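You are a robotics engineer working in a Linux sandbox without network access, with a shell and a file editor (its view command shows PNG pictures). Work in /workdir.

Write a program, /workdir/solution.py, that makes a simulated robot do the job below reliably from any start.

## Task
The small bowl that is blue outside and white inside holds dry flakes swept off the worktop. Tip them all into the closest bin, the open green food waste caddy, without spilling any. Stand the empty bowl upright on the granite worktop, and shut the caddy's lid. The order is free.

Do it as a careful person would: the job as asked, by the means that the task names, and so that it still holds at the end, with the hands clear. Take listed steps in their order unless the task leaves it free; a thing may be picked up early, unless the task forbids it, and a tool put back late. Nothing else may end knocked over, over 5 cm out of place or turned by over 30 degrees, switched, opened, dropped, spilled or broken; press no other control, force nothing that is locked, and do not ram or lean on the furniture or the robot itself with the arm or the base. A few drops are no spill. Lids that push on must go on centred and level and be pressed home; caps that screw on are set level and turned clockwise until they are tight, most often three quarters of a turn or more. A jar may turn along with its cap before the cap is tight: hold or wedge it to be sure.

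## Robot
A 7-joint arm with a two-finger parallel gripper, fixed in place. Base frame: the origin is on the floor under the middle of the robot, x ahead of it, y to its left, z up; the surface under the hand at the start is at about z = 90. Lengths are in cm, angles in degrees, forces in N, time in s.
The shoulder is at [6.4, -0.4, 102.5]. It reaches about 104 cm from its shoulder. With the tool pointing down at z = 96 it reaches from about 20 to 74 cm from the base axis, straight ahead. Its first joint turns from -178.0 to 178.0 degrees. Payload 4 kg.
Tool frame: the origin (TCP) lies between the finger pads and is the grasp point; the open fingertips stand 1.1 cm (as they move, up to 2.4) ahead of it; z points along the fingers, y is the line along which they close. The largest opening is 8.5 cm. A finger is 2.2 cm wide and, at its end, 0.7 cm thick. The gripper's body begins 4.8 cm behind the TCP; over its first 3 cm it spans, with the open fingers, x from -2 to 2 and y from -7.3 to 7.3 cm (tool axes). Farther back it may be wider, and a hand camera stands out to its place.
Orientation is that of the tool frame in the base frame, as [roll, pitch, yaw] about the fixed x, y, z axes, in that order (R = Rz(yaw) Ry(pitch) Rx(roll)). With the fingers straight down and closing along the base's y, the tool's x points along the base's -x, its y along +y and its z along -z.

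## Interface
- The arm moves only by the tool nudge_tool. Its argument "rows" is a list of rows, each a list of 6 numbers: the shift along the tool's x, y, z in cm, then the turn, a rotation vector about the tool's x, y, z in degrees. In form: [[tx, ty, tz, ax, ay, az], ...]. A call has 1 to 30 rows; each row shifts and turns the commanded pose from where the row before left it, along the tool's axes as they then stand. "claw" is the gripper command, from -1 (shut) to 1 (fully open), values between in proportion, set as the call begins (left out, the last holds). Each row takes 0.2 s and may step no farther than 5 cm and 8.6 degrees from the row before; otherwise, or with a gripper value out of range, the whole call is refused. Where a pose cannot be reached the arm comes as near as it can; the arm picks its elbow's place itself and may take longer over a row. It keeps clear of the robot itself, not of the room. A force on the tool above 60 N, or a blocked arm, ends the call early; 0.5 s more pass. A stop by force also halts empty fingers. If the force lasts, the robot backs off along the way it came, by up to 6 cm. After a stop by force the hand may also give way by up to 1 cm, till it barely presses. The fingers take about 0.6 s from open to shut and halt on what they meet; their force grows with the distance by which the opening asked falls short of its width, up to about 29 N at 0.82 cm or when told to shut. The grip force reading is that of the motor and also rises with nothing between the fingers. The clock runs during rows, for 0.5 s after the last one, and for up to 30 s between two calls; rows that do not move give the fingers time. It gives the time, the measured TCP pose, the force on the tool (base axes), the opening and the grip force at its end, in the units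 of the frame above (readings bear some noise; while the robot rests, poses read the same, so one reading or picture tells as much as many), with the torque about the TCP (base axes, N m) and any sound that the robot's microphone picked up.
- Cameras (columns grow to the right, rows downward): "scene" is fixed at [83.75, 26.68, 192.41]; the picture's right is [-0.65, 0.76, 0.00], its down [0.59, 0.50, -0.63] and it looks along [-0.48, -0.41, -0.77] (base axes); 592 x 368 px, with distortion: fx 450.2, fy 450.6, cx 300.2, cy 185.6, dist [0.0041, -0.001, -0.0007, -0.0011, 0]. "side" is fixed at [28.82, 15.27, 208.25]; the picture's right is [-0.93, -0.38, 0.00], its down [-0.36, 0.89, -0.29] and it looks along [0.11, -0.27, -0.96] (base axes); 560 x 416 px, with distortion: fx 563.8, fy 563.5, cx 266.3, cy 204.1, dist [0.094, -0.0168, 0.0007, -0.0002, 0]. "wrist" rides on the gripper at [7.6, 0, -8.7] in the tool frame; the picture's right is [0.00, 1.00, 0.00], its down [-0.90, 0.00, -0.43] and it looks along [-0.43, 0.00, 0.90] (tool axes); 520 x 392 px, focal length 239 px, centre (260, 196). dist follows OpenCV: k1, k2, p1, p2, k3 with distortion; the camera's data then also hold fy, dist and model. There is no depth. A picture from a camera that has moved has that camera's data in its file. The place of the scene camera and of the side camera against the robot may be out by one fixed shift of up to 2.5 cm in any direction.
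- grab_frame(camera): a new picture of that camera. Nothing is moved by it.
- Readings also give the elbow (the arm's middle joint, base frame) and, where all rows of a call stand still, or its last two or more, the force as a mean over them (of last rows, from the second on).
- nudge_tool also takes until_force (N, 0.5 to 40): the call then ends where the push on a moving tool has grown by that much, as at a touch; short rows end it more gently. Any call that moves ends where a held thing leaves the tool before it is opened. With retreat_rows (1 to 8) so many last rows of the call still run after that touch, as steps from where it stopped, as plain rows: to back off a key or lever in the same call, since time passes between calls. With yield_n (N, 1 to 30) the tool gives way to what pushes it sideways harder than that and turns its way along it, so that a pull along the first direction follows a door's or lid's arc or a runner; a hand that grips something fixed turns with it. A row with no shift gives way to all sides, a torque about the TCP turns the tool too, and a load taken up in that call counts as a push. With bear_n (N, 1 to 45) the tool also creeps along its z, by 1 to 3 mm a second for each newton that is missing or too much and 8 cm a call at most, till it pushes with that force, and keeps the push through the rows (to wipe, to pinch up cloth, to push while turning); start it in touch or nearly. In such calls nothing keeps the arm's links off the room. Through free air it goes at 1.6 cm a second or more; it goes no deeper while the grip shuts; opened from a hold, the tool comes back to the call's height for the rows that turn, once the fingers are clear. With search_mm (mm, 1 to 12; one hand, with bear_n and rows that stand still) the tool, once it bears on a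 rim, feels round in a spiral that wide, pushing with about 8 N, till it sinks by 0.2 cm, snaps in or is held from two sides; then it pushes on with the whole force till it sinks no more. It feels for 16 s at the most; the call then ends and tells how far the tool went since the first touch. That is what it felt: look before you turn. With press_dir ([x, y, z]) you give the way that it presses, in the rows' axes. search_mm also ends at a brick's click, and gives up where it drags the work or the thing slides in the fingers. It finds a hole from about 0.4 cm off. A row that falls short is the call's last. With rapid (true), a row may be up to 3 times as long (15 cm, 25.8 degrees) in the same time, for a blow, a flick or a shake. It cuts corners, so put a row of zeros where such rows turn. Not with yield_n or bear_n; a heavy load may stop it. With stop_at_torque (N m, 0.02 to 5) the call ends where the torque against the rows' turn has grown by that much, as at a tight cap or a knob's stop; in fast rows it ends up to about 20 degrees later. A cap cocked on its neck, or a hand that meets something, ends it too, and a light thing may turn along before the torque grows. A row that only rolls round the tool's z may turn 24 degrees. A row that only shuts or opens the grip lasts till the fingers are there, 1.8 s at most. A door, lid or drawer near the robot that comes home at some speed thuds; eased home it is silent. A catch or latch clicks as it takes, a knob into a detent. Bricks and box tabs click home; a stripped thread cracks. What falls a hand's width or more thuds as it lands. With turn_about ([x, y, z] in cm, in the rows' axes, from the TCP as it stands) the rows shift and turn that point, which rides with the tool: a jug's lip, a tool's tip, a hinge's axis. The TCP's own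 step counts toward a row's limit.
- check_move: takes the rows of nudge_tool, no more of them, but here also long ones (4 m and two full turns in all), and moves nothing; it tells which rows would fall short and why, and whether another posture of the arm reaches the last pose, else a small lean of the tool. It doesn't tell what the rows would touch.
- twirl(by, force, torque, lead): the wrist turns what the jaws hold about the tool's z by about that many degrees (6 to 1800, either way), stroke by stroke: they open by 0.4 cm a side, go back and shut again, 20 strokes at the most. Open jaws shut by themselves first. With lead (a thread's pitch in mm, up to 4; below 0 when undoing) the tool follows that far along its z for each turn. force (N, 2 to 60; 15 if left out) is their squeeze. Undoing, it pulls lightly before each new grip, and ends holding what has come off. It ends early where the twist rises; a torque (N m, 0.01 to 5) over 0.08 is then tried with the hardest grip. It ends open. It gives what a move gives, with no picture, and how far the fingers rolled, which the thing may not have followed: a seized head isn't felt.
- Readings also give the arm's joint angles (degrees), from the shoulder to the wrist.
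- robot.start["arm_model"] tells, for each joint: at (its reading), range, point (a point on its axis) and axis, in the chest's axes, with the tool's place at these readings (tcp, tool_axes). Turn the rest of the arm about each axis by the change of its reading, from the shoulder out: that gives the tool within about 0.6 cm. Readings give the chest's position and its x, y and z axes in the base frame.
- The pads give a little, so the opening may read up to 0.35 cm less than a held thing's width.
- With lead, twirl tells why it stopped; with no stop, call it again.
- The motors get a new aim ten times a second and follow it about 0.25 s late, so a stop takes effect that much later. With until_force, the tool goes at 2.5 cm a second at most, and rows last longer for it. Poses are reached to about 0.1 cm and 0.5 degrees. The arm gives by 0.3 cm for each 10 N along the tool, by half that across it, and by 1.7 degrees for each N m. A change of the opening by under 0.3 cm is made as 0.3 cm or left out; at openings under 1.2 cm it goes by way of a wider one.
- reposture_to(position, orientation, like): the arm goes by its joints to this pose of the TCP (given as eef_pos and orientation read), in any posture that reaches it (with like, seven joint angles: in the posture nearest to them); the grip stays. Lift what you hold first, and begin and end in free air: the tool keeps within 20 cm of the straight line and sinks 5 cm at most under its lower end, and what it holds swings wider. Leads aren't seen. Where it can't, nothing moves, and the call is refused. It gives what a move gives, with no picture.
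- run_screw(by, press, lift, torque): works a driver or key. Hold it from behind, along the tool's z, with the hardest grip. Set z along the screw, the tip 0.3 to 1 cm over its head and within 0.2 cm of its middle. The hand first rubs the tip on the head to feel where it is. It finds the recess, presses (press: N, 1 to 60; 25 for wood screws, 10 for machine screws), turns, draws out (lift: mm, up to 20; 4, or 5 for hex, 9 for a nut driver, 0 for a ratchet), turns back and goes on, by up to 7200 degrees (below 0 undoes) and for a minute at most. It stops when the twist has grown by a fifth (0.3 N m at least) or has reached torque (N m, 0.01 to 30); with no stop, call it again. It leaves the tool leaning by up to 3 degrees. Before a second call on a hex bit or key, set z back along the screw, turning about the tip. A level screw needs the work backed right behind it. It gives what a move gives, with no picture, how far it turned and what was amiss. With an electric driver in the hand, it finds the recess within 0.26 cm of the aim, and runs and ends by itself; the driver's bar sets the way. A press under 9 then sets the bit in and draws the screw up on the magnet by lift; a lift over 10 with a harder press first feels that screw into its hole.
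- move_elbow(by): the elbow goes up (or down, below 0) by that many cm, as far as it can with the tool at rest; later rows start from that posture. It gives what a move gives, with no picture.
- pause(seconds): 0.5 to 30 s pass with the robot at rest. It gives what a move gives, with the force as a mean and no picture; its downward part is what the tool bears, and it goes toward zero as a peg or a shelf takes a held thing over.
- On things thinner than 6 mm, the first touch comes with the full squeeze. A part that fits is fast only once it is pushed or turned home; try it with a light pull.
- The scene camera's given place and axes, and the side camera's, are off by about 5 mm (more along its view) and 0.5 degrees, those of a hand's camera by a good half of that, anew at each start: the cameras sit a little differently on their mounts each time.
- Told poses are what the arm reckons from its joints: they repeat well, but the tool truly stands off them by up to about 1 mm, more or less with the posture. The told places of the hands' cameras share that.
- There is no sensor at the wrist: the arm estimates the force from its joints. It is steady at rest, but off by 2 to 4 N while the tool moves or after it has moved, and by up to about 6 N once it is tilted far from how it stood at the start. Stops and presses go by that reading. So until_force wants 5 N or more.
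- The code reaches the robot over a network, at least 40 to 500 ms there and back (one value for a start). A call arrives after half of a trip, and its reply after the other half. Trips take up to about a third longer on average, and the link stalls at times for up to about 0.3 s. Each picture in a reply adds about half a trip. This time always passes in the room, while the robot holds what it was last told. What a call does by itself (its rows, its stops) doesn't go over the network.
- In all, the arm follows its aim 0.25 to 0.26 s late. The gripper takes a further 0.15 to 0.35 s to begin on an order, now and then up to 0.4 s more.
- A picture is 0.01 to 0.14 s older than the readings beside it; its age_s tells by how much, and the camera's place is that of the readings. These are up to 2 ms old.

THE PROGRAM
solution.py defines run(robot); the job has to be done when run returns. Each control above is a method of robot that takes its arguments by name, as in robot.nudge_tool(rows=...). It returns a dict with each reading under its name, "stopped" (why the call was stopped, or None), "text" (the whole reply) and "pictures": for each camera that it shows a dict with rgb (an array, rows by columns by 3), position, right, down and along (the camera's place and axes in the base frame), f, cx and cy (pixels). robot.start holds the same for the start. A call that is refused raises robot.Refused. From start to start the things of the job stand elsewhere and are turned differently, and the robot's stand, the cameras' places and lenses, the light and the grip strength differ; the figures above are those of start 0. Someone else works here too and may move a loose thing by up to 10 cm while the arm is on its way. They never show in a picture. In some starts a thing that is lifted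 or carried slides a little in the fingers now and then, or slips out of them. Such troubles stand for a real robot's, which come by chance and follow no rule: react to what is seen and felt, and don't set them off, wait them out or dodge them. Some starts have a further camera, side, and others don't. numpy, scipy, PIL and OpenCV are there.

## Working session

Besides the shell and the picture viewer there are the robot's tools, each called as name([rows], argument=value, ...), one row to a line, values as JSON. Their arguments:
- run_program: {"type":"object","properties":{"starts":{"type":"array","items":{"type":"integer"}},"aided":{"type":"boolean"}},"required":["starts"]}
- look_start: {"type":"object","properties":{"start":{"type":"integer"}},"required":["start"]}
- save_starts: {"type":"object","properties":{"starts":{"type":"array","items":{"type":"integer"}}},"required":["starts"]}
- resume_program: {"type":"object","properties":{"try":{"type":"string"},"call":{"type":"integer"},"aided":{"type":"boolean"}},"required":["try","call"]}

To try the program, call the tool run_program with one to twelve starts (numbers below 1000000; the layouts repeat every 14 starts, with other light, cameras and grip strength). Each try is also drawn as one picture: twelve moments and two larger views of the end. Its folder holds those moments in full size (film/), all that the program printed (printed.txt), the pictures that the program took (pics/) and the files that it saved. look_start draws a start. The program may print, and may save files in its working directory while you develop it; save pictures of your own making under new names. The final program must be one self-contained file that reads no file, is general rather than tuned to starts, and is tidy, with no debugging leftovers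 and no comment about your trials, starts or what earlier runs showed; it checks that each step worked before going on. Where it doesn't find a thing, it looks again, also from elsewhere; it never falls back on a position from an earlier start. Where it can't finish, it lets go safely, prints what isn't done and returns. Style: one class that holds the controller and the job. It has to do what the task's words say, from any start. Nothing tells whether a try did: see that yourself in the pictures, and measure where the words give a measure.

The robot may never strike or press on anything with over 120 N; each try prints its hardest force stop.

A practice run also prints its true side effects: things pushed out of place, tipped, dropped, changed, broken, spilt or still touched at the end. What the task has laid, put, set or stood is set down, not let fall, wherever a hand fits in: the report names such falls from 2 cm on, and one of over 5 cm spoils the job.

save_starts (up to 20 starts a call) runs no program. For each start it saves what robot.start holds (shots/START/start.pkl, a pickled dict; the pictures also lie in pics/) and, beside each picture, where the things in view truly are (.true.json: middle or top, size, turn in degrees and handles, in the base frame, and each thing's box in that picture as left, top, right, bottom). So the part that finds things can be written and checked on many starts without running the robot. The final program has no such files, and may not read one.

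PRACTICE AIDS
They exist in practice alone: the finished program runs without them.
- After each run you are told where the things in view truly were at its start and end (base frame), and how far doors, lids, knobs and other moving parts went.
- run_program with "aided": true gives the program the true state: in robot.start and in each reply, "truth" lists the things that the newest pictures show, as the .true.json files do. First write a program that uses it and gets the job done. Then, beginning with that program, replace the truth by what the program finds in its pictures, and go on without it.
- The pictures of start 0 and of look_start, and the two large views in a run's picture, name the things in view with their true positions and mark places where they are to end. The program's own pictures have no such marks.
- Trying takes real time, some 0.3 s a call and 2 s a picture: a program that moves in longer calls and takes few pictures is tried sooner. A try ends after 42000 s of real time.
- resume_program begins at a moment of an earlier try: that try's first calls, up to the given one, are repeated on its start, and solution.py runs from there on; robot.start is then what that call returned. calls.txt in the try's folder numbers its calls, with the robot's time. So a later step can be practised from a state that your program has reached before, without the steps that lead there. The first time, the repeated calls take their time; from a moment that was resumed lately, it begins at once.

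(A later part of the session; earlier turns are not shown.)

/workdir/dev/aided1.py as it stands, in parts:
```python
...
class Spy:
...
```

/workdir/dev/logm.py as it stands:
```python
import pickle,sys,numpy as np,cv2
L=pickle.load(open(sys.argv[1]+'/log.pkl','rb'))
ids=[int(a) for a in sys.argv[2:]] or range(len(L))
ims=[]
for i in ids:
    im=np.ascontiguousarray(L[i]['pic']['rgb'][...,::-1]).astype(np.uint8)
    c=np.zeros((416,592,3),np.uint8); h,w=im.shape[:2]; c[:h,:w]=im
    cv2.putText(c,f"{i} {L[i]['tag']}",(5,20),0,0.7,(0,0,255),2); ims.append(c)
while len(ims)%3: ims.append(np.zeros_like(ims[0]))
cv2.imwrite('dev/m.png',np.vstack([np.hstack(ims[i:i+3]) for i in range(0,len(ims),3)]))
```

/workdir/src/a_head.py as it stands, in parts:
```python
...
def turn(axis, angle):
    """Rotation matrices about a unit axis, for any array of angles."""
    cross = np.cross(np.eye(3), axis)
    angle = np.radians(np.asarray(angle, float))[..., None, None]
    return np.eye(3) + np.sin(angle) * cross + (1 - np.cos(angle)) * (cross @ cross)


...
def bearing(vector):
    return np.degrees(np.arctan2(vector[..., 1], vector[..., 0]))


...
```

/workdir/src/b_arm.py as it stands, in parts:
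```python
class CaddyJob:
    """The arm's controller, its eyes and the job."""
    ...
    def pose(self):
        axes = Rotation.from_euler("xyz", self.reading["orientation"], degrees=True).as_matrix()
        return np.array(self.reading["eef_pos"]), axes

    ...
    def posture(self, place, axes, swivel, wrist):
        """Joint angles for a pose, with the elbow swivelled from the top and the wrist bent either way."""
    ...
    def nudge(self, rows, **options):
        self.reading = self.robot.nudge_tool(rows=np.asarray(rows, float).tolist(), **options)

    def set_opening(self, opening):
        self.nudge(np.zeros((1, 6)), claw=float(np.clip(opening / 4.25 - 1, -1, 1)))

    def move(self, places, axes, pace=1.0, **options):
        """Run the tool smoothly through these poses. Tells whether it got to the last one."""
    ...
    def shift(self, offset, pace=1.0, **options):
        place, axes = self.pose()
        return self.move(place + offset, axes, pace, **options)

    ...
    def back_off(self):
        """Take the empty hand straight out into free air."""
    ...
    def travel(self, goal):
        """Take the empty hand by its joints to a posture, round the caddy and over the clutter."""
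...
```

run_program(starts=[0], aided=true)

```text
start 0: the program ran to its end; ended at 98 s after 69 calls; force stops 0; side effects: none; picture: runs/005_start0/film.png
truly, at the start (base frame, cm): cereal bowl middle [60.4, -28.8, 93.4], turned -7.0 degrees; food waste caddy middle [50.2, 4.3, 99.4], turned 103.0 degrees; island worktop top [97.0, 23.0, 90.0], turned -90.0 degrees; food waste caddy lid middle [37.5, 1.3, 117.9], turned to 108.0 degrees (shut 0.0, open 108.0); food waste caddy handle middle [41.1, 2.1, 105.3], turned to -94.0 degrees (shut -94.0, open 94.0); carrot top middle [87.4, 4.5, 90.9], turned -91.0 degrees; carrot peeling middle [88.1, -0.7, 90.7], turned -88.0 degrees; vegetable peeler middle [90.7, -4.0, 94.3], turned -150.0 degrees; tall glass middle [79.0, -30.7, 97.5], turned -90.0 degrees; tall glass middle [87.0, -19.7, 97.5], turned -90.0 degrees
truly, at the end (base frame, cm): cereal bowl middle [60.7, -28.5, 93.4], turned -4.0 degrees; food waste caddy middle [50.2, 4.3, 99.4], turned 103.0 degrees; island worktop top [97.0, 23.0, 90.0], turned -90.0 degrees; food waste caddy lid middle [50.3, 4.3, 109.5], turned to -0.0 degrees (shut 0.0, open 108.0); food waste caddy handle middle [41.1, 2.1, 105.3], turned to -94.0 degrees (shut -94.0, open 94.0)
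truly, parts that move: food waste caddy lid turns from 0 (shut) to 108 (open) degrees: 108 at the start, -0 to 108 on the way, -0 at the end; food waste caddy handle turns from -94 (shut) to 94 (open) degrees: -94 at the start, -94 to -94 on the way, -94 at the end; dial turns from 0 (shut) to 355 (open) degrees: 0 at the start, 0 to 0 on the way, 0 at the end; top island storage unit drawer slides from 0 (shut) to 475 (open) mm: 0 at the start, 0 to 0 on the way, 0 at the end; second island storage unit drawer slides from 0 (shut) to 475 (open) mm: 0 at the start, 0 to 0 on the way, 0 at the end; kitchen scale tare button slides from 0 (shut) to 2 (open) mm: -0 at the start, -0 to -0 on the way, -0 at the end
 0 lid 108.0  ['mean force: [-1.65, -0.18, -0.37]']
push 1.3265277322590883 along=13 across=-7.0 toward=58 lean=71 roll=-140 swivel=11 wrist=0.4 [-111.   14.  -48.  108.  -49.  102.   85.]
  repos 73.6 [40.7, -19.46, 111.08] F [-0.7, -1.7, -0.8] op 0.0 22.8 [-71  15 -31  84 -16  85  85] | bowl [60.7, -28.5, 93.4] 0 lid 108.0  
  repos 75.2 [35.23, -12.45, 112.69] F [-2.1, -1.9, -1.0] op 0.0 23.1 [-90  14 -38  96 -32  94  86] | bowl [60.7, -28.5, 93.4] 0 lid 108.0  
  repos 76.8 [32.73, -7.72, 118.74] F [-2.9, -1.5, -1.1] op 0.0 23.6 [-108   13  -44  108  -49  103   86] | bowl [60.7, -28.5, 93.4] 0 lid 108.0  
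travel True
  nudge 80.3 [45.77, -4.65, 121.92] F [-3.9, -0.4, 0.1] op 0.0 23.3 [-88  18 -50  98 -56  86  69] | bowl [60.7, -28.5, 93.4] 0 lid 2.5  
  pause 82.4 [45.8, -4.75, 121.92] F [-4.6, 0.2, -0.3] op 0.0 23.2 [-88  18 -50  98 -56  86  69] | bowl [60.7, -28.5, 93.4] 0 lid 2.5  ['mean force: [-4.24, -0.06, -0.1]']
press 0.5906104458264373 along=14 across=-0.0 toward=41 lean=18 roll=138 swivel=21 wrist=0.5 [-41.  18. -58.  72.   7.  82.  70.] [ 54.31623842   5.03107911 112.54211324]
  repos 84.9 [44.99, 2.09, 117.85] F [-3.0, -0.4, 0.6] op 0.0 23.2 [-73  19 -55  89 -36  85  72] | bowl [60.7, -28.5, 93.4] 0 lid 2.5  
  repos 86.9 [50.47, 2.49, 121.14] F [-3.0, -1.2, 0.0] op 0.0 23.2 [-55  13 -54  74 -13  83  69] | bowl [60.7, -28.5, 93.4] 0 lid 2.5  
  repos 88.6 [52.43, 4.61, 117.59] F [-1.6, -0.9, 2.6] op 0.0 23.2 [-41  18 -57  72   7  82  70] | bowl [60.7, -28.5, 93.4] 0 lid 2.5  
travel True
  nudge 90.2 [54.33, 5.04, 114.04] F [-3.2, -1.2, 0.7] op 0.0 23.2 [-38  21 -56  75   9  77  68] | bowl [60.7, -28.5, 93.4] 0 lid 2.5  
  nudge 91.7 [54.34, 5.02, 113.52] F [-2.3, -0.9, 1.8] op 0.0 23.4 [-39  21 -56  76   9  76  69] | bowl [60.7, -28.5, 93.4] 0 lid 2.5  
  nudge 92.8 [54.31, 5.03, 113.23] F [-3.6, -1.6, 3.2] op 0.0 23.2 [-39  21 -56  76   9  75  69] | bowl [60.7, -28.5, 93.4] 0 lid 2.1  
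  nudge 94.0 [54.31, 5.03, 113.0] F [-2.1, -1.2, 4.7] op 0.0 22.7 [-39  21 -56  77   9  75  69] | bowl [60.7, -28.5, 93.4] 0 lid 1.2  
  nudge 95.2 [54.32, 5.03, 112.73] F [-2.0, -1.7, 5.8] op 0.0 23.3 [-39  21 -56  77   9  74  69] | bowl [60.7, -28.5, 93.4] 0 lid 0.2  ['heard: click']
  nudge 96.4 [54.23, 5.02, 114.57] F [-0.9, -1.0, -1.7] op 0.0 23.3 [-38  21 -56  74   9  78  69] | bowl [60.7, -28.5, 93.4] 0 lid -0.0  
  nudge 98.1 [54.27, 5.04, 122.57] F [-3.1, -0.3, -0.8] op 0.0 23.3 [-32  22 -54  57  10  93  68] | bowl [60.7, -28.5, 93.4] 0 lid -0.0
```

```bash
cd /workdir; cat runs/005_start0/printed.txt | cut -c1-260
```

```text
truth [50.2  4.3 13. ] [ 60.4 -28.8  96.8]
  nudge 1.5 [52.27, 4.28, 116.78] F [-3.7, -1.4, 0.9] op 8.52 0.1 [  42   37   87   58  -40  113 -155] | bowl [60.4, -28.8, 93.4] 0 lid 108.0  
pick 3.760750927448233 round=-9.6 side=0.3 slant=7.9 swivel=10 wrist=0.1 lift_x=-4.4 lift_y=-0.6 swing=-26 out_x=0.2 out_y=-0.1 out_z=0.4 in_x=0.4 in_y=0.2 in_z=0.3 lip=-11 twist=-4.9 gap=3.7 aim_x=0.8 aim_y=0.3 [-54.  17. -27.  71.   2.  77.  84.]
  repos 10.3 [60.06, -21.6, 126.0] F [-2.2, 0.6, -0.1] op 8.52 0.0 [ 10  16  48  63 -19  72 -62] | bowl [60.4, -28.8, 93.4] 0 lid 108.0  
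  repos 14.4 [59.59, -21.43, 115.54] F [-2.6, 1.0, 0.7] op 8.52 0.1 [-17  21   8  64  -3  74   3] | bowl [60.4, -28.8, 93.4] 0 lid 108.0  
  repos 19.3 [50.05, -25.4, 115.39] F [1.1, 1.0, 1.1] op 8.52 0.0 [-52  17 -26  71   1  77  85] | bowl [60.4, -28.8, 93.4] 0 lid 108.0  
travel True
truth [50.2  4.3 13. ] [ 60.4 -28.8  96.8]
  nudge 20.9 [50.04, -25.43, 115.41] F [0.3, 0.9, 0.1] op 3.57 0.1 [-52  17 -26  71   1  77  85] | bowl [60.4, -28.8, 93.4] 0 lid 108.0  ['mean force: [0.51, 1.05, 0.33]']
  nudge 23.0 [53.38, -24.06, 101.17] F [-3.1, -1.6, 0.5] op 3.57 0.1 [-48  23 -24  90   4  52  80] | bowl [60.4, -28.8, 93.4] 0 lid 108.0  
truth [50.2  4.3 13. ] [ 60.4 -28.8  96.8]
  nudge 24.9 [54.47, -24.78, 96.39] F [-2.0, 0.9, 1.7] op 3.57 0.1 [-47  27 -23  92   6  46  80] | bowl [60.4, -28.8, 93.4] 0 lid 108.0  
truth [50.2  4.3 13. ] [ 60.4 -28.8  96.8]
  nudge 26.2 [54.42, -24.81, 96.37] F [-1.8, -0.3, 1.4] op 1.05 28.9 [-47  27 -23  92   6  46  80] | bowl [60.6, -28.9, 93.4] 1 lid 108.0  ['mean force: [-1.93, 0.34, 1.57]']
  nudge 27.9 [53.58, -24.9, 100.23] F [-1.5, 0.1, -4.4] op 1.05 28.4 [-48  24 -24  89   5  52  82] | bowl [59.7, -28.9, 97.2] 1 lid 108.0  
  nudge 30.4 [49.99, -25.38, 115.34] F [-0.8, -0.8, -2.5] op 1.05 28.8 [-52  16 -24  72   0  76  85] | bowl [56.1, -29.4, 112.4] 1 lid 108.0  
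pred [[ 10.  15. -41.  69.  28.  97. -16.]
 [-57.  53. -44.  81. -66. 105.  32.]]
  nudge 35.6 [44.58, 19.44, 118.71] F [-0.5, -2.7, -2.5] op 1.05 28.4 [ 10  15 -42  69  28  96 -16] | bowl [48.4, 13.1, 115.7] 1 lid 108.0  
  nudge 40.5 [47.39, 12.36, 125.68] F [-5.5, -0.4, -4.4] op 1.05 28.7 [-42  20 -42  68 -36  97  17] | bowl [49.1, 12.2, 117.9] 63 lid 108.0  
  nudge 42.6 [48.09, 9.75, 126.34] F [-4.7, 0.1, -4.9] op 1.05 28.7 [-48  26 -43  70 -44  99  21] | bowl [49.5, 11.2, 118.7] 76 lid 108.0  
  nudge 44.6 [48.84, 6.77, 126.88] F [-6.1, 1.4, -3.9] op 1.05 28.9 [-51  32 -44  71 -50 101  23] | bowl [49.8, 9.7, 119.6] 88 lid 108.0  
  nudge 46.7 [49.58, 3.63, 126.74] F [-3.0, 1.0, -3.6] op 1.05 28.8 [-55  39 -44  74 -56 102  26] | bowl [50.2, 8.1, 120.2] 101 lid 108.0  
  nudge 48.8 [50.3, 0.68, 125.93] F [-5.1, -1.3, -3.8] op 1.05 28.8 [-57  46 -45  77 -61 103  28] | bowl [50.7, 6.4, 120.4] 113 lid 108.0  
  nudge 50.9 [50.81, -1.96, 124.54] F [-4.8, 0.0, -2.8] op 1.05 28.5 [-58  53 -46  81 -66 104  32] | bowl [51.1, 4.8, 120.3] 125 lid 108.0  
  nudge 57.5 [44.77, 19.46, 118.95] F [-1.8, -0.3, -2.8] op 1.05 29.0 [ 10  15 -40  69  28  96 -16] | bowl [48.6, 13.2, 115.6] 3 lid 108.0  
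  nudge 62.1 [50.03, -25.49, 115.59] F [-1.2, 0.2, -2.0] op 0.36 25.1 [-52  16 -25  71   1  77  85] | bowl [56.2, -29.3, 111.3] 4 lid 108.0  
  nudge 64.7 [54.46, -24.75, 97.6] F [-2.8, 1.0, 4.5] op 0.33 25.1 [-48  26 -24  92   7  47  79] | bowl [60.7, -28.6, 93.6] 3 lid 108.0  
  nudge 66.5 [54.44, -24.67, 97.53] F [-2.4, 0.5, 0.1] op 0.33 25.2 [-47  26 -24  92   7  46  79] | bowl [60.7, -28.6, 93.5] 2 lid 108.0 stopped in row 5: the force on the tool changed by as much as was asked; the commanded pose now lies on the row's line, as 
  nudge 67.7 [54.51, -24.74, 97.46] F [-1.6, -0.4, 0.4] op 3.6 0.1 [-47  27 -24  91   7  48  79] | bowl [60.7, -28.5, 93.4] 0 lid 108.0  ['mean force: [-1.94, 0.15, 0.53]']
  nudge 70.3 [49.94, -25.43, 115.37] F [-1.6, -0.2, -0.5] op 3.6 0.0 [-53  17 -26  72   1  77  85] | bowl [60.7, -28.5, 93.4] 0 lid 108.0  
truth [50.2  4.3 13. ] [ 60.7 -28.5  96.8]
  nudge 71.6 [49.96, -25.41, 115.36] F [-1.6, -0.2, -0.4] op 0.0 23.1 [-53  17 -26  72   1  77  85] | bowl [60.7, -28.5, 93.4] 0 lid 108.0  ['mean force: [-1.65, -0.18, -0.37]']
push 1.3265277322590883 along=13 across=-7.0 toward=58 lean=71 roll=-140 swivel=11 wrist=0.4 [-111.   14.  -48.  108.  -49.  102.   85.]
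  repos 73.6 [40.7, -19.46, 111.08] F [-0.7, -1.7, -0.8] op 0.0 22.8 [-71  15 -31  84 -16  85  85] | bowl [60.7, -28.5, 93.4] 0 lid 108.0  
  repos 75.2 [35.23, -12.45, 112.69] F [-2.1, -1.9, -1.0] op 0.0 23.1 [-90  14 -38  96 -32  94  86] | bowl [60.7, -28.5, 93.4] 0 lid 108.0  
  repos 76.8 [32.73, -7.72, 118.74] F [-2.9, -1.5, -1.1] op 0.0 23.6 [-108   13  -44  108  -49  103   86] | bowl [60.7, -28.5, 93.4] 0 lid 108.0  
travel True
  nudge 80.3 [45.77, -4.65, 121.92] F [-3.9, -0.4, 0.1] op 0.0 23.3 [-88  18 -50  98 -56  86  69] | bowl [60.7, -28.5, 93.4] 0 lid 2.5  
  pause 82.4 [45.8, -4.75, 121.92] F [-4.6, 0.2, -0.3] op 0.0 23.2 [-88  18 -50  98 -56  86  69] | bowl [60.7, -28.5, 93.4] 0 lid 2.5  ['mean force: [-4.24, -0.06, -0.1]']
press 0.5906104458264373 along=14 across=-0.0 toward=41 lean=18 roll=138 swivel=21 wrist=0.5 [-41.  18. -58.  72.   7.  82.  70.] [ 54.31623842   5.03107911 112.54211324]
  repos 84.9 [44.99, 2.09, 117.85] F [-3.0, -0.4, 0.6] op 0.0 23.2 [-73  19 -55  89 -36  85  72] | bowl [60.7, -28.5, 93.4] 0 lid 2.5  
  repos 86.9 [50.47, 2.49, 121.14] F [-3.0, -1.2, 0.0] op 0.0 23.2 [-55  13 -54  74 -13  83  69] | bowl [60.7, -28.5, 93.4] 0 lid 2.5  
  repos 88.6 [52.43, 4.61, 117.59] F [-1.6, -0.9, 2.6] op 0.0 23.2 [-41  18 -57  72   7  82  70] | bowl [60.7, -28.5, 93.4] 0 lid 2.5  
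travel True
  nudge 90.2 [54.33, 5.04, 114.04] F [-3.2, -1.2, 0.7] op 0.0 23.2 [-38  21 -56  75   9  77  68] | bowl [60.7, -28.5, 93.4] 0 lid 2.5  
  nudge 91.7 [54.34, 5.02, 113.52] F [-2.3, -0.9, 1.8] op 0.0 23.4 [-39  21 -56  76   9  76  69] | bowl [60.7, -28.5, 93.4] 0 lid 2.5  
  nudge 92.8 [54.31, 5.03, 113.23] F [-3.6, -1.6, 3.2] op 0.0 23.2 [-39  21 -56  76   9  75  69] | bowl [60.7, -28.5, 93.4] 0 lid 2.1  
  nudge 94.0 [54.31, 5.03, 113.0] F [-2.1, -1.2, 4.7] op 0.0 22.7 [-39  21 -56  77   9  75  69] | bowl [60.7, -28.5, 93.4] 0 lid 1.2  
  nudge 95.2 [54.32, 5.03, 112.73] F [-2.0, -1.7, 5.8] op 0.0 23.3 [-39  21 -56  77   9  74  69] | bowl [60.7, -28.5, 93.4] 0 lid 0.2  ['heard: click']
  nudge 96.4 [54.23, 5.02, 114.57] F [-0.9, -1.0, -1.7] op 0.0 23.3 [-38  21 -56  74   9  78  69] | bowl [60.7, -28.5, 93.4] 0 lid -0.0  
  nudge 98.1 [54.27, 5.04, 122.57] F [-3.1, -0.3, -0.8] op 0.0 23.3 [-32  22 -54  57  10  93  68] | bowl [60.7, -28.5, 93.4] 0 lid -0.0  
```

```bash
cd /workdir && python3 dev/logm.py runs/005_start0 1 2 4 10 12 13 14 15 16 17 19 20
```

```text
(no output)
```

View /workdir/dev/m.png

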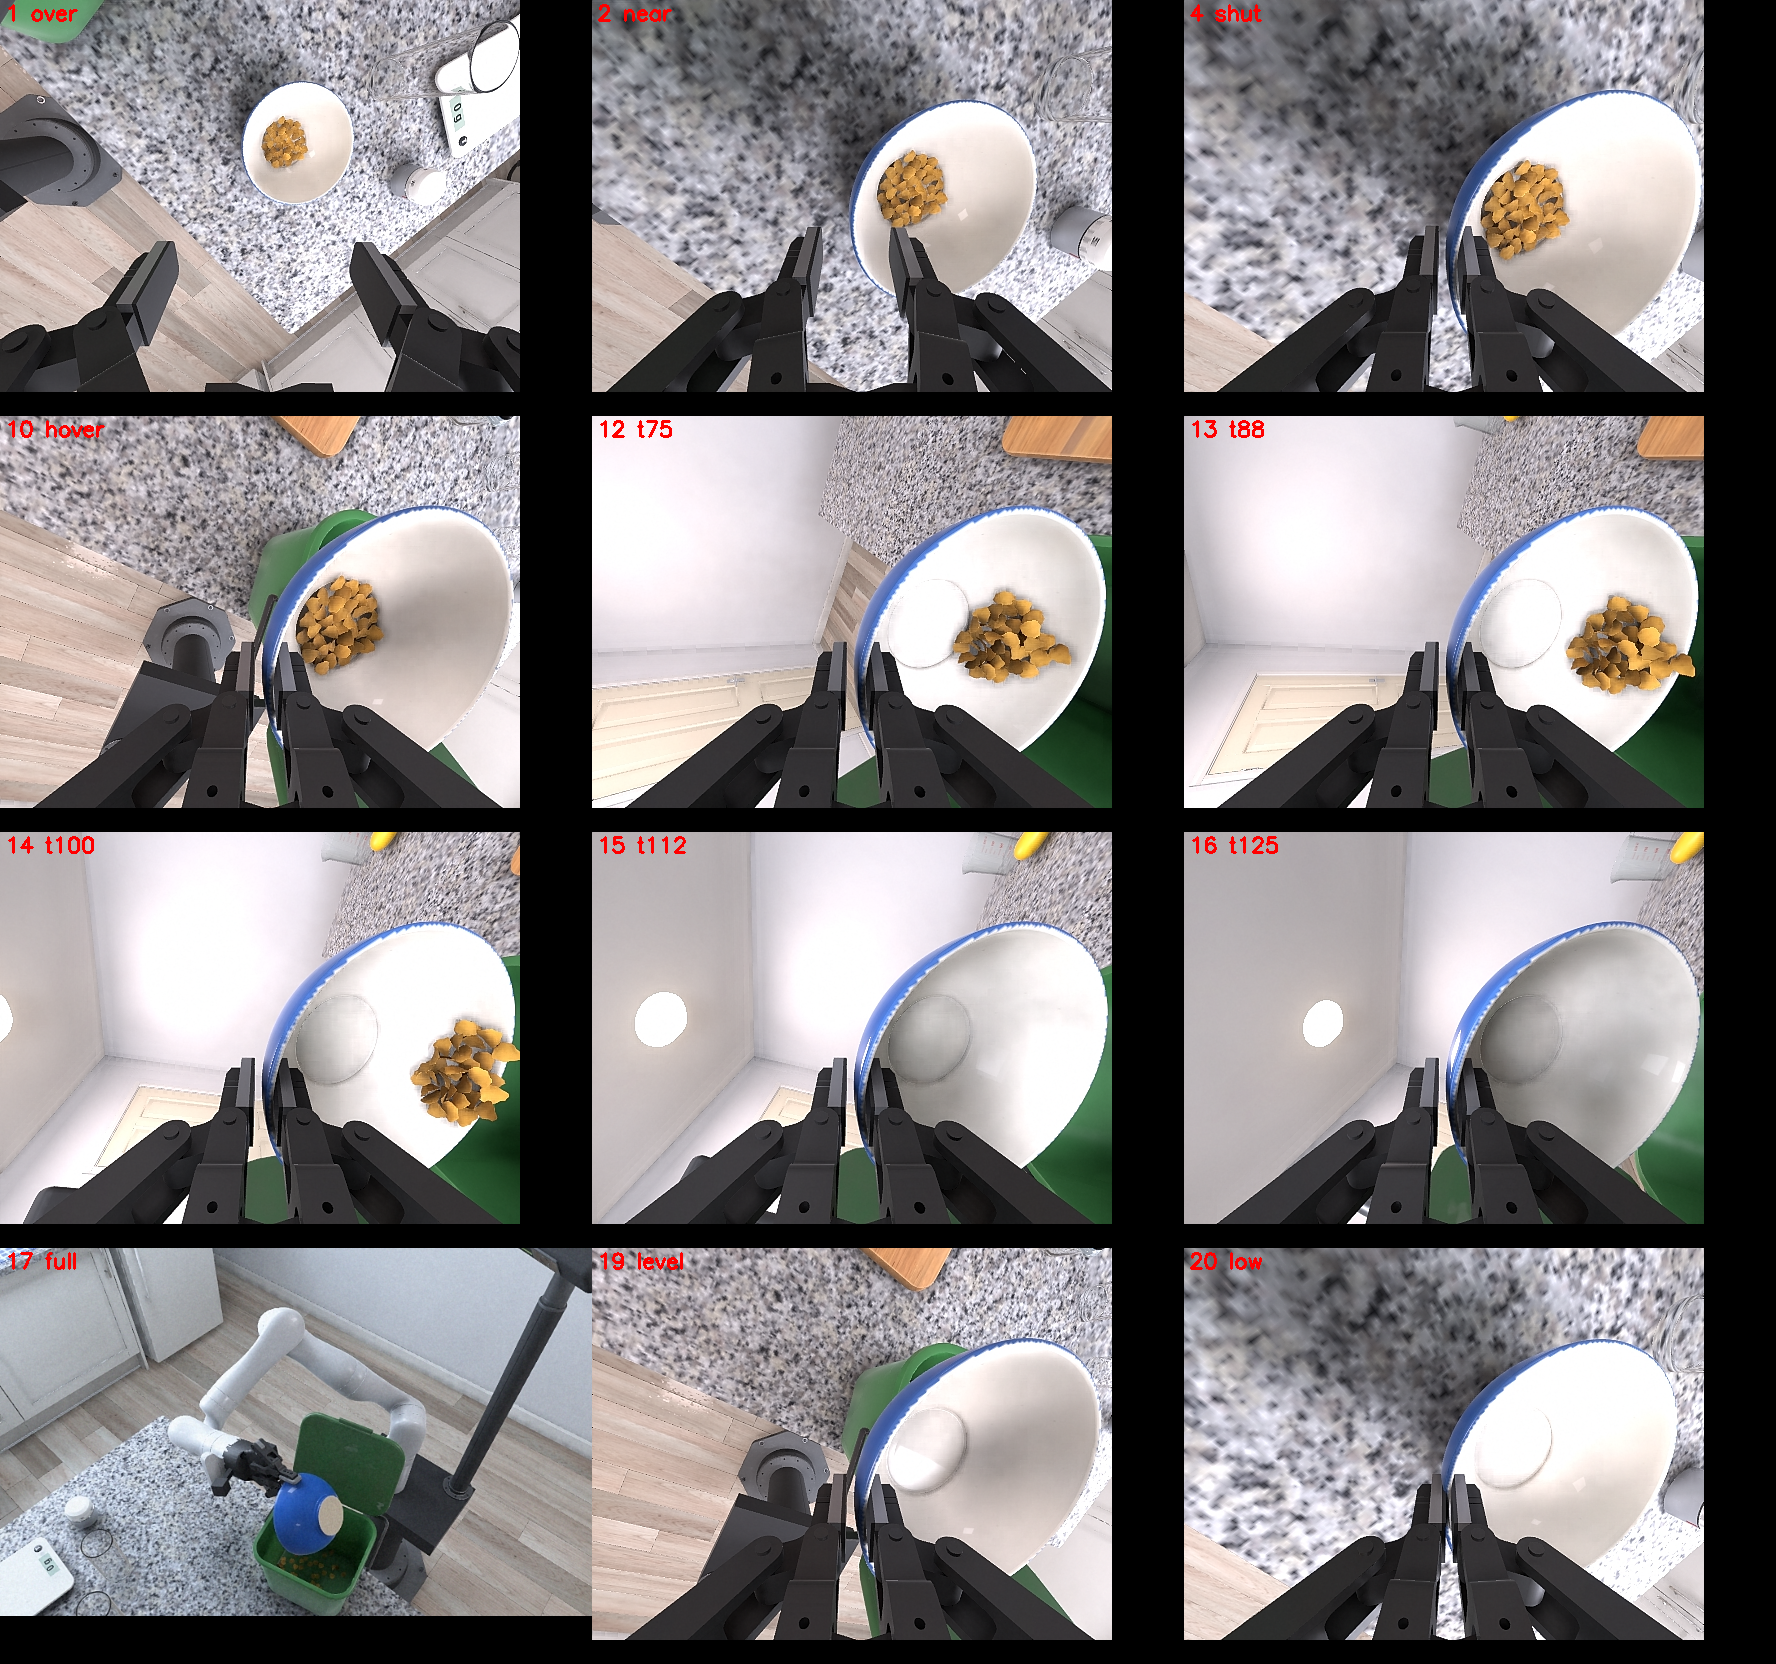

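```bash
cd /workdir && sed -n '1,/^def run/p' dev/aided1.py | head -n -1 > dev/spy.py && cat > dev/grip1.py <<'E'
def run(robot):
    import io,contextlib
    r=Spy(robot); j=CaddyJob(r); out=[]
    def truth():
        T=r.T; j.caddy=np.array([*T['food waste caddy']['centre'][:2],T['food waste caddy']['yaw']-90]); j.bowl=np.array([*T['cereal bowl']['centre'][:2],96.8])
    truth(); j.back_off()
    F=turn(Z,bearing(j.bowl))
    def gp(al,d):
        A=F@turn(Y,180-al)@turn(Z,90); rim=j.bowl+F@[-7.3,0,0]
        return rim+(d-2.4)*A[:,2],A
    p,A=gp(16,2); j.travel(j.posture(p+18*Z,A,np.array(0.),np.array(1))); j.set_opening(3.2); r.grab_frame(camera='wrist')
    def st():
        b=r.T['cereal bowl']; return f"op {j.reading['opening']:.2f} tilt {b['tilt']} rel {(F.T@(b['centre']-j.pose()[0])).round(1)}"
    for al in (8,15,22,29):
        for d in (1.4,2.0,2.6,3.2,3.8):
            truth(); p,A=gp(al,d); j.move(p,A,.6); j.set_opening(0); s=st(); j.shift(2.5*Z,.6); s2=st()
            r.tag=f'{al} {d}'
            if d in(2.0,3.8): r.grab_frame(camera='wrist')
            j.nudge([[0,0,-1.5,0,0,0],[0,0,1.5,0,0,0]]*2); s3=st()
            j.shift(-(r.T['cereal bowl']['foot_top_z'][0]-90)*Z,.5); j.set_opening(3.2)
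            out.append(f'{al} {d}: {s} | {s2} | {s3}')
    pickle.dump(r.log,open('log.pkl','wb'))
    print('\n'.join(out))
E
cat src/a_head.py src/b_arm.py src/d_plan.py dev/spy.py dev/grip1.py > solution.py
```

```text
(no output)
```

run_program(starts=[12], aided=true)

```text
start 12: the program ran to its end; ended at 208 s after 133 calls; force stops 0; side effects: none; picture: runs/006_start12/film.png
truly, at the start (base frame, cm): cereal bowl middle [54.9, -27.8, 93.4], turned 90.0 degrees; food waste caddy middle [52.4, 8.8, 99.4], turned 106.0 degrees; island worktop top [97.0, 28.0, 90.0], turned -90.0 degrees; food waste caddy lid middle [39.9, 5.2, 117.9], turned to 108.0 degrees (shut 0.0, open 108.0); food waste caddy handle middle [43.4, 6.2, 105.3], turned to -94.0 degrees (shut -94.0, open 94.0); tall glass middle [79.0, -26.8, 97.5], turned -90.0 degrees; top island storage unit drawer middle [65.2, -27.0, 78.0], slid to 0.0 (shut 0.0, open 47.5); dial middle [76.0, -44.8, 94.8], turned to 0.0 degrees (shut 0.0, open 355.0); kitchen timer middle [76.0, -44.8, 91.7], turned -80.0 degrees
truly, at the end (base frame, cm): cereal bowl middle [55.4, -29.2, 93.4], turned 83.0 degrees; food waste caddy middle [52.4, 8.8, 99.4], turned 106.0 degrees; island worktop top [97.0, 28.0, 90.0], turned -90.0 degrees; food waste caddy lid middle [39.9, 5.2, 117.9], turned to 108.0 degrees (shut 0.0, open 108.0); tall glass middle [79.0, -26.8, 97.5], turned -90.0 degrees; dial middle [76.0, -44.8, 94.8], turned to 0.0 degrees (shut 0.0, open 355.0); kitchen timer middle [76.0, -44.8, 91.7], turned -80.0 degrees; food waste caddy handle middle [43.4, 6.2, 105.3], turned to -94.0 degrees (shut -94.0, open 94.0); tall glass middle [87.0, -15.8, 97.5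], turned -90.0 degrees; kitchen scale tare button middle [88.0, -44.7, 91.9], slid to -0.0 (shut 0.0, open 0.2)
truly, parts that move: food waste caddy lid turns from 0 (shut) to 108 (open) degrees: 108 at the start, 108 to 108 on the way, 108 at the end; food waste caddy handle turns from -94 (shut) to 94 (open) degrees: -94 at the start, -94 to -94 on the way, -94 at the end; top island storage unit drawer slides from 0 (shut) to 475 (open) mm: 0 at the start, 0 to 0 on the way, 0 at the end; dial turns from 0 (shut) to 355 (open) degrees: 0 at the start, 0 to 0 on the way, 0 at the end; kitchen scale tare button slides from 0 (shut) to 2 (open) mm: -0 at the start, -0 to -0 on the way, -0 at the end
  -6  21 101] | bowl [55.4, -29.2, 93.4] 0 lid 108.0  ['mean force: [0.07, -0.12, -0.15]']
8 1.4: op 0.65 tilt 1 rel [ 7.2 -0.1 -4.6] | op 0.49 tilt 11 rel [ 6.6 -0.1 -6.3] | op 0.49 tilt 11 rel [ 6.6 -0.1 -6.4]
8 2.0: op 0.65 tilt 2 rel [ 7.  -0.1 -4.1] | op 0.49 tilt 10 rel [ 6.5 -0.1 -5. ] | op 0.49 tilt 10 rel [ 6.5 -0.1 -5. ]
8 2.6: op 0.00 tilt 29 rel [ 8.1 -0.4 -2. ] | op 0.00 tilt 0 rel [10.1 -0.4 -5.7] | op 0.00 tilt 0 rel [10.1 -0.4 -5.7]
8 3.2: op 3.27 tilt 7 rel [ 6.9  0.2 -2.3] | op 3.27 tilt 0 rel [ 7.2  0.1 -5.1] | op 3.27 tilt 0 rel [ 7.1  0.1 -5.1]
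8 3.8: op 1.41 tilt 1 rel [ 6.7 -0.  -2.2] | op 1.10 tilt 12 rel [ 6.5 -0.  -3.7] | op 1.10 tilt 12 rel [ 6.5 -0.1 -3.6]
15 1.4: op 0.34 tilt 0 rel [ 7.3 -0.  -4.4] | op 0.30 tilt 4 rel [ 7.1 -0.1 -4.8] | op 0.30 tilt 4 rel [ 7.2 -0.  -4.8]
15 2.0: op 0.34 tilt 0 rel [ 7.2 -0.  -3.9] | op 0.30 tilt 3 rel [ 7.1 -0.  -4.2] | op 0.30 tilt 3 rel [ 7.1 -0.  -4.2]
15 2.6: op 1.03 tilt 0 rel [ 7.2 -0.  -3.1] | op 0.99 tilt 4 rel [ 7.2  0.  -3.6] | op 0.99 tilt 3 rel [ 7.2  0.1 -3.5]
15 3.2: op 1.03 tilt 0 rel [ 7.2 -0.  -2.6] | op 0.99 tilt 4 rel [ 7.  0. -3.] | op 0.99 tilt 4 rel [ 7.  -0.  -2.9]
15 3.8: op 1.10 tilt 2 rel [ 6.9 -0.  -2.3] | op 1.06 tilt 6 rel [ 6.9 -0.1 -2.8] | op 1.06 tilt 6 rel [ 6.8 -0.1 -2.7]
22 1.4: op 0.34 tilt 2 rel [ 7.7  0.1 -4.1] | op 0.00 tilt 0 rel [ 7.8  0.  -7. ] | op 0.00 tilt 0 rel [ 7.8  0.  -6.9]
22 2.0: op 0.30 tilt 3 rel [ 7.6 -0.  -3.5] | op 0.30 tilt 3 rel [ 7.5 -0.  -3.4] | op 0.30 tilt 4 rel [ 7.6 -0.1 -3.4]
22 2.6: op 1.03 tilt 3 rel [ 7.6  0.1 -2.8] | op 1.03 tilt 3 rel [ 7.6  0.1 -2.8] | op 1.03 tilt 4 rel [ 7.6  0.  -2.7]
22 3.2: op 1.03 tilt 3 rel [ 7.4 -0.  -2.2] | op 1.03 tilt 3 rel [ 7.4 -0.1 -2.3] | op 1.03 tilt 3 rel [ 7.3  0.  -2.2]
22 3.8: op 1.06 tilt 1 rel [ 7.1  0.  -2. ] | op 1.06 tilt 1 rel [ 7.1  0.  -2. ] | op 1.06 tilt 1 rel [ 7.1  0.  -2. ]
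29 1.4: op 0.30 tilt 10 rel [ 8.1 -0.1 -3. ] | op 0.30 tilt 10 rel [ 8.1 -0.1 -3. ] | op 0.34 tilt 8 rel [ 8.3 -0.  -3.7]
29 2.0: op 0.34 tilt 9 rel [ 7.9 -0.  -2.8] | op 0.34 tilt 10 rel [ 8.  -0.  -2.8] | op 0.34 tilt 10 rel [ 8.2 -0.  -3.2]
29 2.6: op 1.03 tilt 10 rel [ 7.9  0.  -1.8] | op 1.03 tilt 10 rel [ 7.9  0.  -1.8] | op 0.95 tilt 11 rel [ 8.  -0.1 -2. ]
29 3.2: op 1.03 tilt 10 rel [ 7.6  0.  -1.3] | op 1.03 tilt 10 rel [ 7.6  0.  -1.3] | op 1.03 tilt 10 rel [ 7.8 -0.1 -1.6]
29 3.8: op 1.10 tilt 8 rel [ 7.3  0.1 -1. ] | op 1.10 tilt 9 rel [ 7.3  0.1 -1. ] | op 1.10 tilt 9 rel [ 7.2  0.1 -1. ]
```

```bash
cd /workdir; sed -n 12,32p runs/006_start12/printed.txt | cut -c1-220; python3 -c "
import pickle,cv2,numpy as np
A=pickle.load(open('runs/006_start12/log.pkl','rb'))
ims=[cv2.resize(l['pic']['rgb'][170:392,200:330,::-1],None,fx=3,fy=3,interpolation=cv2.INTER_CUBIC) for l in A[3:7]]
cv2.imwrite('dev/m.png',np.hstack(ims))"
```

```text
  nudge 29.5 [46.6, -23.55, 97.59] F [0.9, -1.1, 6.2] op 0.65 43.8 [-31  19   0  98  -1  53  95] | bowl [52.8, -26.8, 93.5] 2 lid 108.0  ['mean force: [0.12, -0.8, 3.54]']
  nudge 31.1 [46.38, -23.5, 99.72] F [-1.3, 0.3, -0.8] op 0.49 42.4 [-31  19   0  94   0  60  94] | bowl [52.1, -26.5, 94.7] 10 lid 108.0  
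  nudge 32.8 [46.37, -23.49, 99.74] F [-1.3, 0.8, -2.0] op 0.49 42.1 [-31  18   0  94   0  59  94] | bowl [52.1, -26.5, 94.7] 10 lid 108.0  
  nudge 34.1 [46.33, -23.47, 99.97] F [-0.5, 0.2, -2.5] op 0.49 41.9 [-31  18   0  94   0  60  94] | bowl [52.1, -26.5, 95.0] 10 lid 108.0  
  nudge 35.8 [46.38, -23.5, 99.97] F [-1.7, 0.8, 2.6] op 3.19 0.1 [-31  18   0  94   0  60  94] | bowl [51.4, -26.0, 93.4] 0 lid 108.0  ['mean force: [-1.1, 0.65, 0.67]']
  nudge 37.2 [44.89, -22.66, 96.65] F [-2.7, 1.3, 3.6] op 3.19 1.4 [-31  18   0 100   0  54  94] | bowl [50.6, -25.8, 94.6] 29 lid 108.0  
  nudge 38.5 [44.88, -22.67, 96.62] F [-2.9, -0.7, 3.1] op 0.0 34.1 [-31  18   0 100   0  54  94] | bowl [51.9, -26.7, 94.6] 29 lid 108.0  ['mean force: [-2.71, 0.09, 3.12]']
  nudge 40.0 [44.91, -22.68, 99.11] F [-1.9, -0.5, 1.1] op 0.0 34.7 [-31  17   0  97   0  58  94] | bowl [53.7, -27.6, 93.4] 0 lid 108.0  
  nudge 41.4 [44.92, -22.69, 99.14] F [-0.3, 1.1, 0.5] op 0.0 34.4 [-31  17  -1  97   0  58  94] | bowl [53.7, -27.6, 93.4] 0 lid 108.0  
  nudge 42.8 [44.91, -22.69, 99.13] F [-0.3, 1.1, 0.4] op 0.0 33.8 [-31  17  -1  97   0  58  94] | bowl [53.7, -27.6, 93.4] 0 lid 108.0  ['mean force: [-0.3, 1.14, 0.43]']
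  nudge 44.1 [44.91, -22.69, 99.13] F [-0.3, 1.2, 0.4] op 3.19 0.0 [-31  17  -1  97   0  58  94] | bowl [53.7, -27.6, 93.4] 0 lid 108.0  ['mean force: [-0.29, 1.15, 0.43]']
  nudge 46.1 [47.38, -24.33, 96.19] F [-0.2, 0.7, 4.9] op 3.61 0.1 [-32  22  -1  96  -1  54  95] | bowl [53.6, -27.4, 93.6] 4 lid 108.0  
  nudge 51.7 [47.29, -24.35, 96.1] F [-1.6, 0.3, 5.4] op 3.27 27.9 [-32  22  -1  96  -1  54  95] | bowl [53.5, -27.3, 93.8] 7 lid 108.0  ['mean force: [-1.53, 0.34, 5.39]']
  nudge 53.2 [47.27, -24.35, 98.46] F [-0.1, 2.0, 1.4] op 3.27 28.2 [-32  21  -1  93  -1  58  95] | bowl [53.7, -27.5, 93.4] 0 lid 108.0  
  nudge 54.7 [47.32, -24.34, 98.48] F [-0.6, 1.2, 2.2] op 3.27 28.1 [-32  21  -1  93  -1  58  95] | bowl [53.7, -27.5, 93.4] 0 lid 108.0  
  nudge 55.9 [47.32, -24.34, 98.48] F [-0.5, 1.2, 2.2] op 3.27 28.4 [-32  21  -1  93  -1  58  95] | bowl [53.7, -27.5, 93.4] 0 lid 108.0  ['mean force: [-0.48, 1.14, 2.19]']
  nudge 57.5 [47.32, -24.34, 98.48] F [-0.5, 1.2, 2.2] op 3.23 0.1 [-32  21  -1  93  -1  58  95] | bowl [53.7, -27.5, 93.4] 0 lid 108.0  ['mean force: [-0.48, 1.16, 2.17]']
  nudge 59.0 [47.35, -24.35, 95.38] F [-0.9, 0.3, 2.1] op 3.23 0.1 [-31  23  -1  96   0  53  94] | bowl [53.7, -27.5, 93.4] 0 lid 108.0  
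  nudge 60.3 [47.5, -24.34, 95.75] F [-3.7, 1.0, 4.5] op 1.41 45.0 [-31  22  -1  97   0  52  94] | bowl [53.5, -27.4, 93.5] 1 lid 108.0  ['mean force: [-1.93, 0.62, 3.56]']
  nudge 61.8 [47.38, -24.31, 97.68] F [-0.1, -0.6, -1.7] op 1.1 44.4 [-31  22  -1  94   0  57  94] | bowl [53.2, -27.3, 94.0] 12 lid 108.0  
  nudge 63.5 [47.45, -24.33, 97.91] F [-1.4, 0.1, -2.4] op 1.1 44.7 [-31  21  -1  93   0  58  94] | bowl [53.2, -27.3, 94.3] 12 lid 108.0  
```

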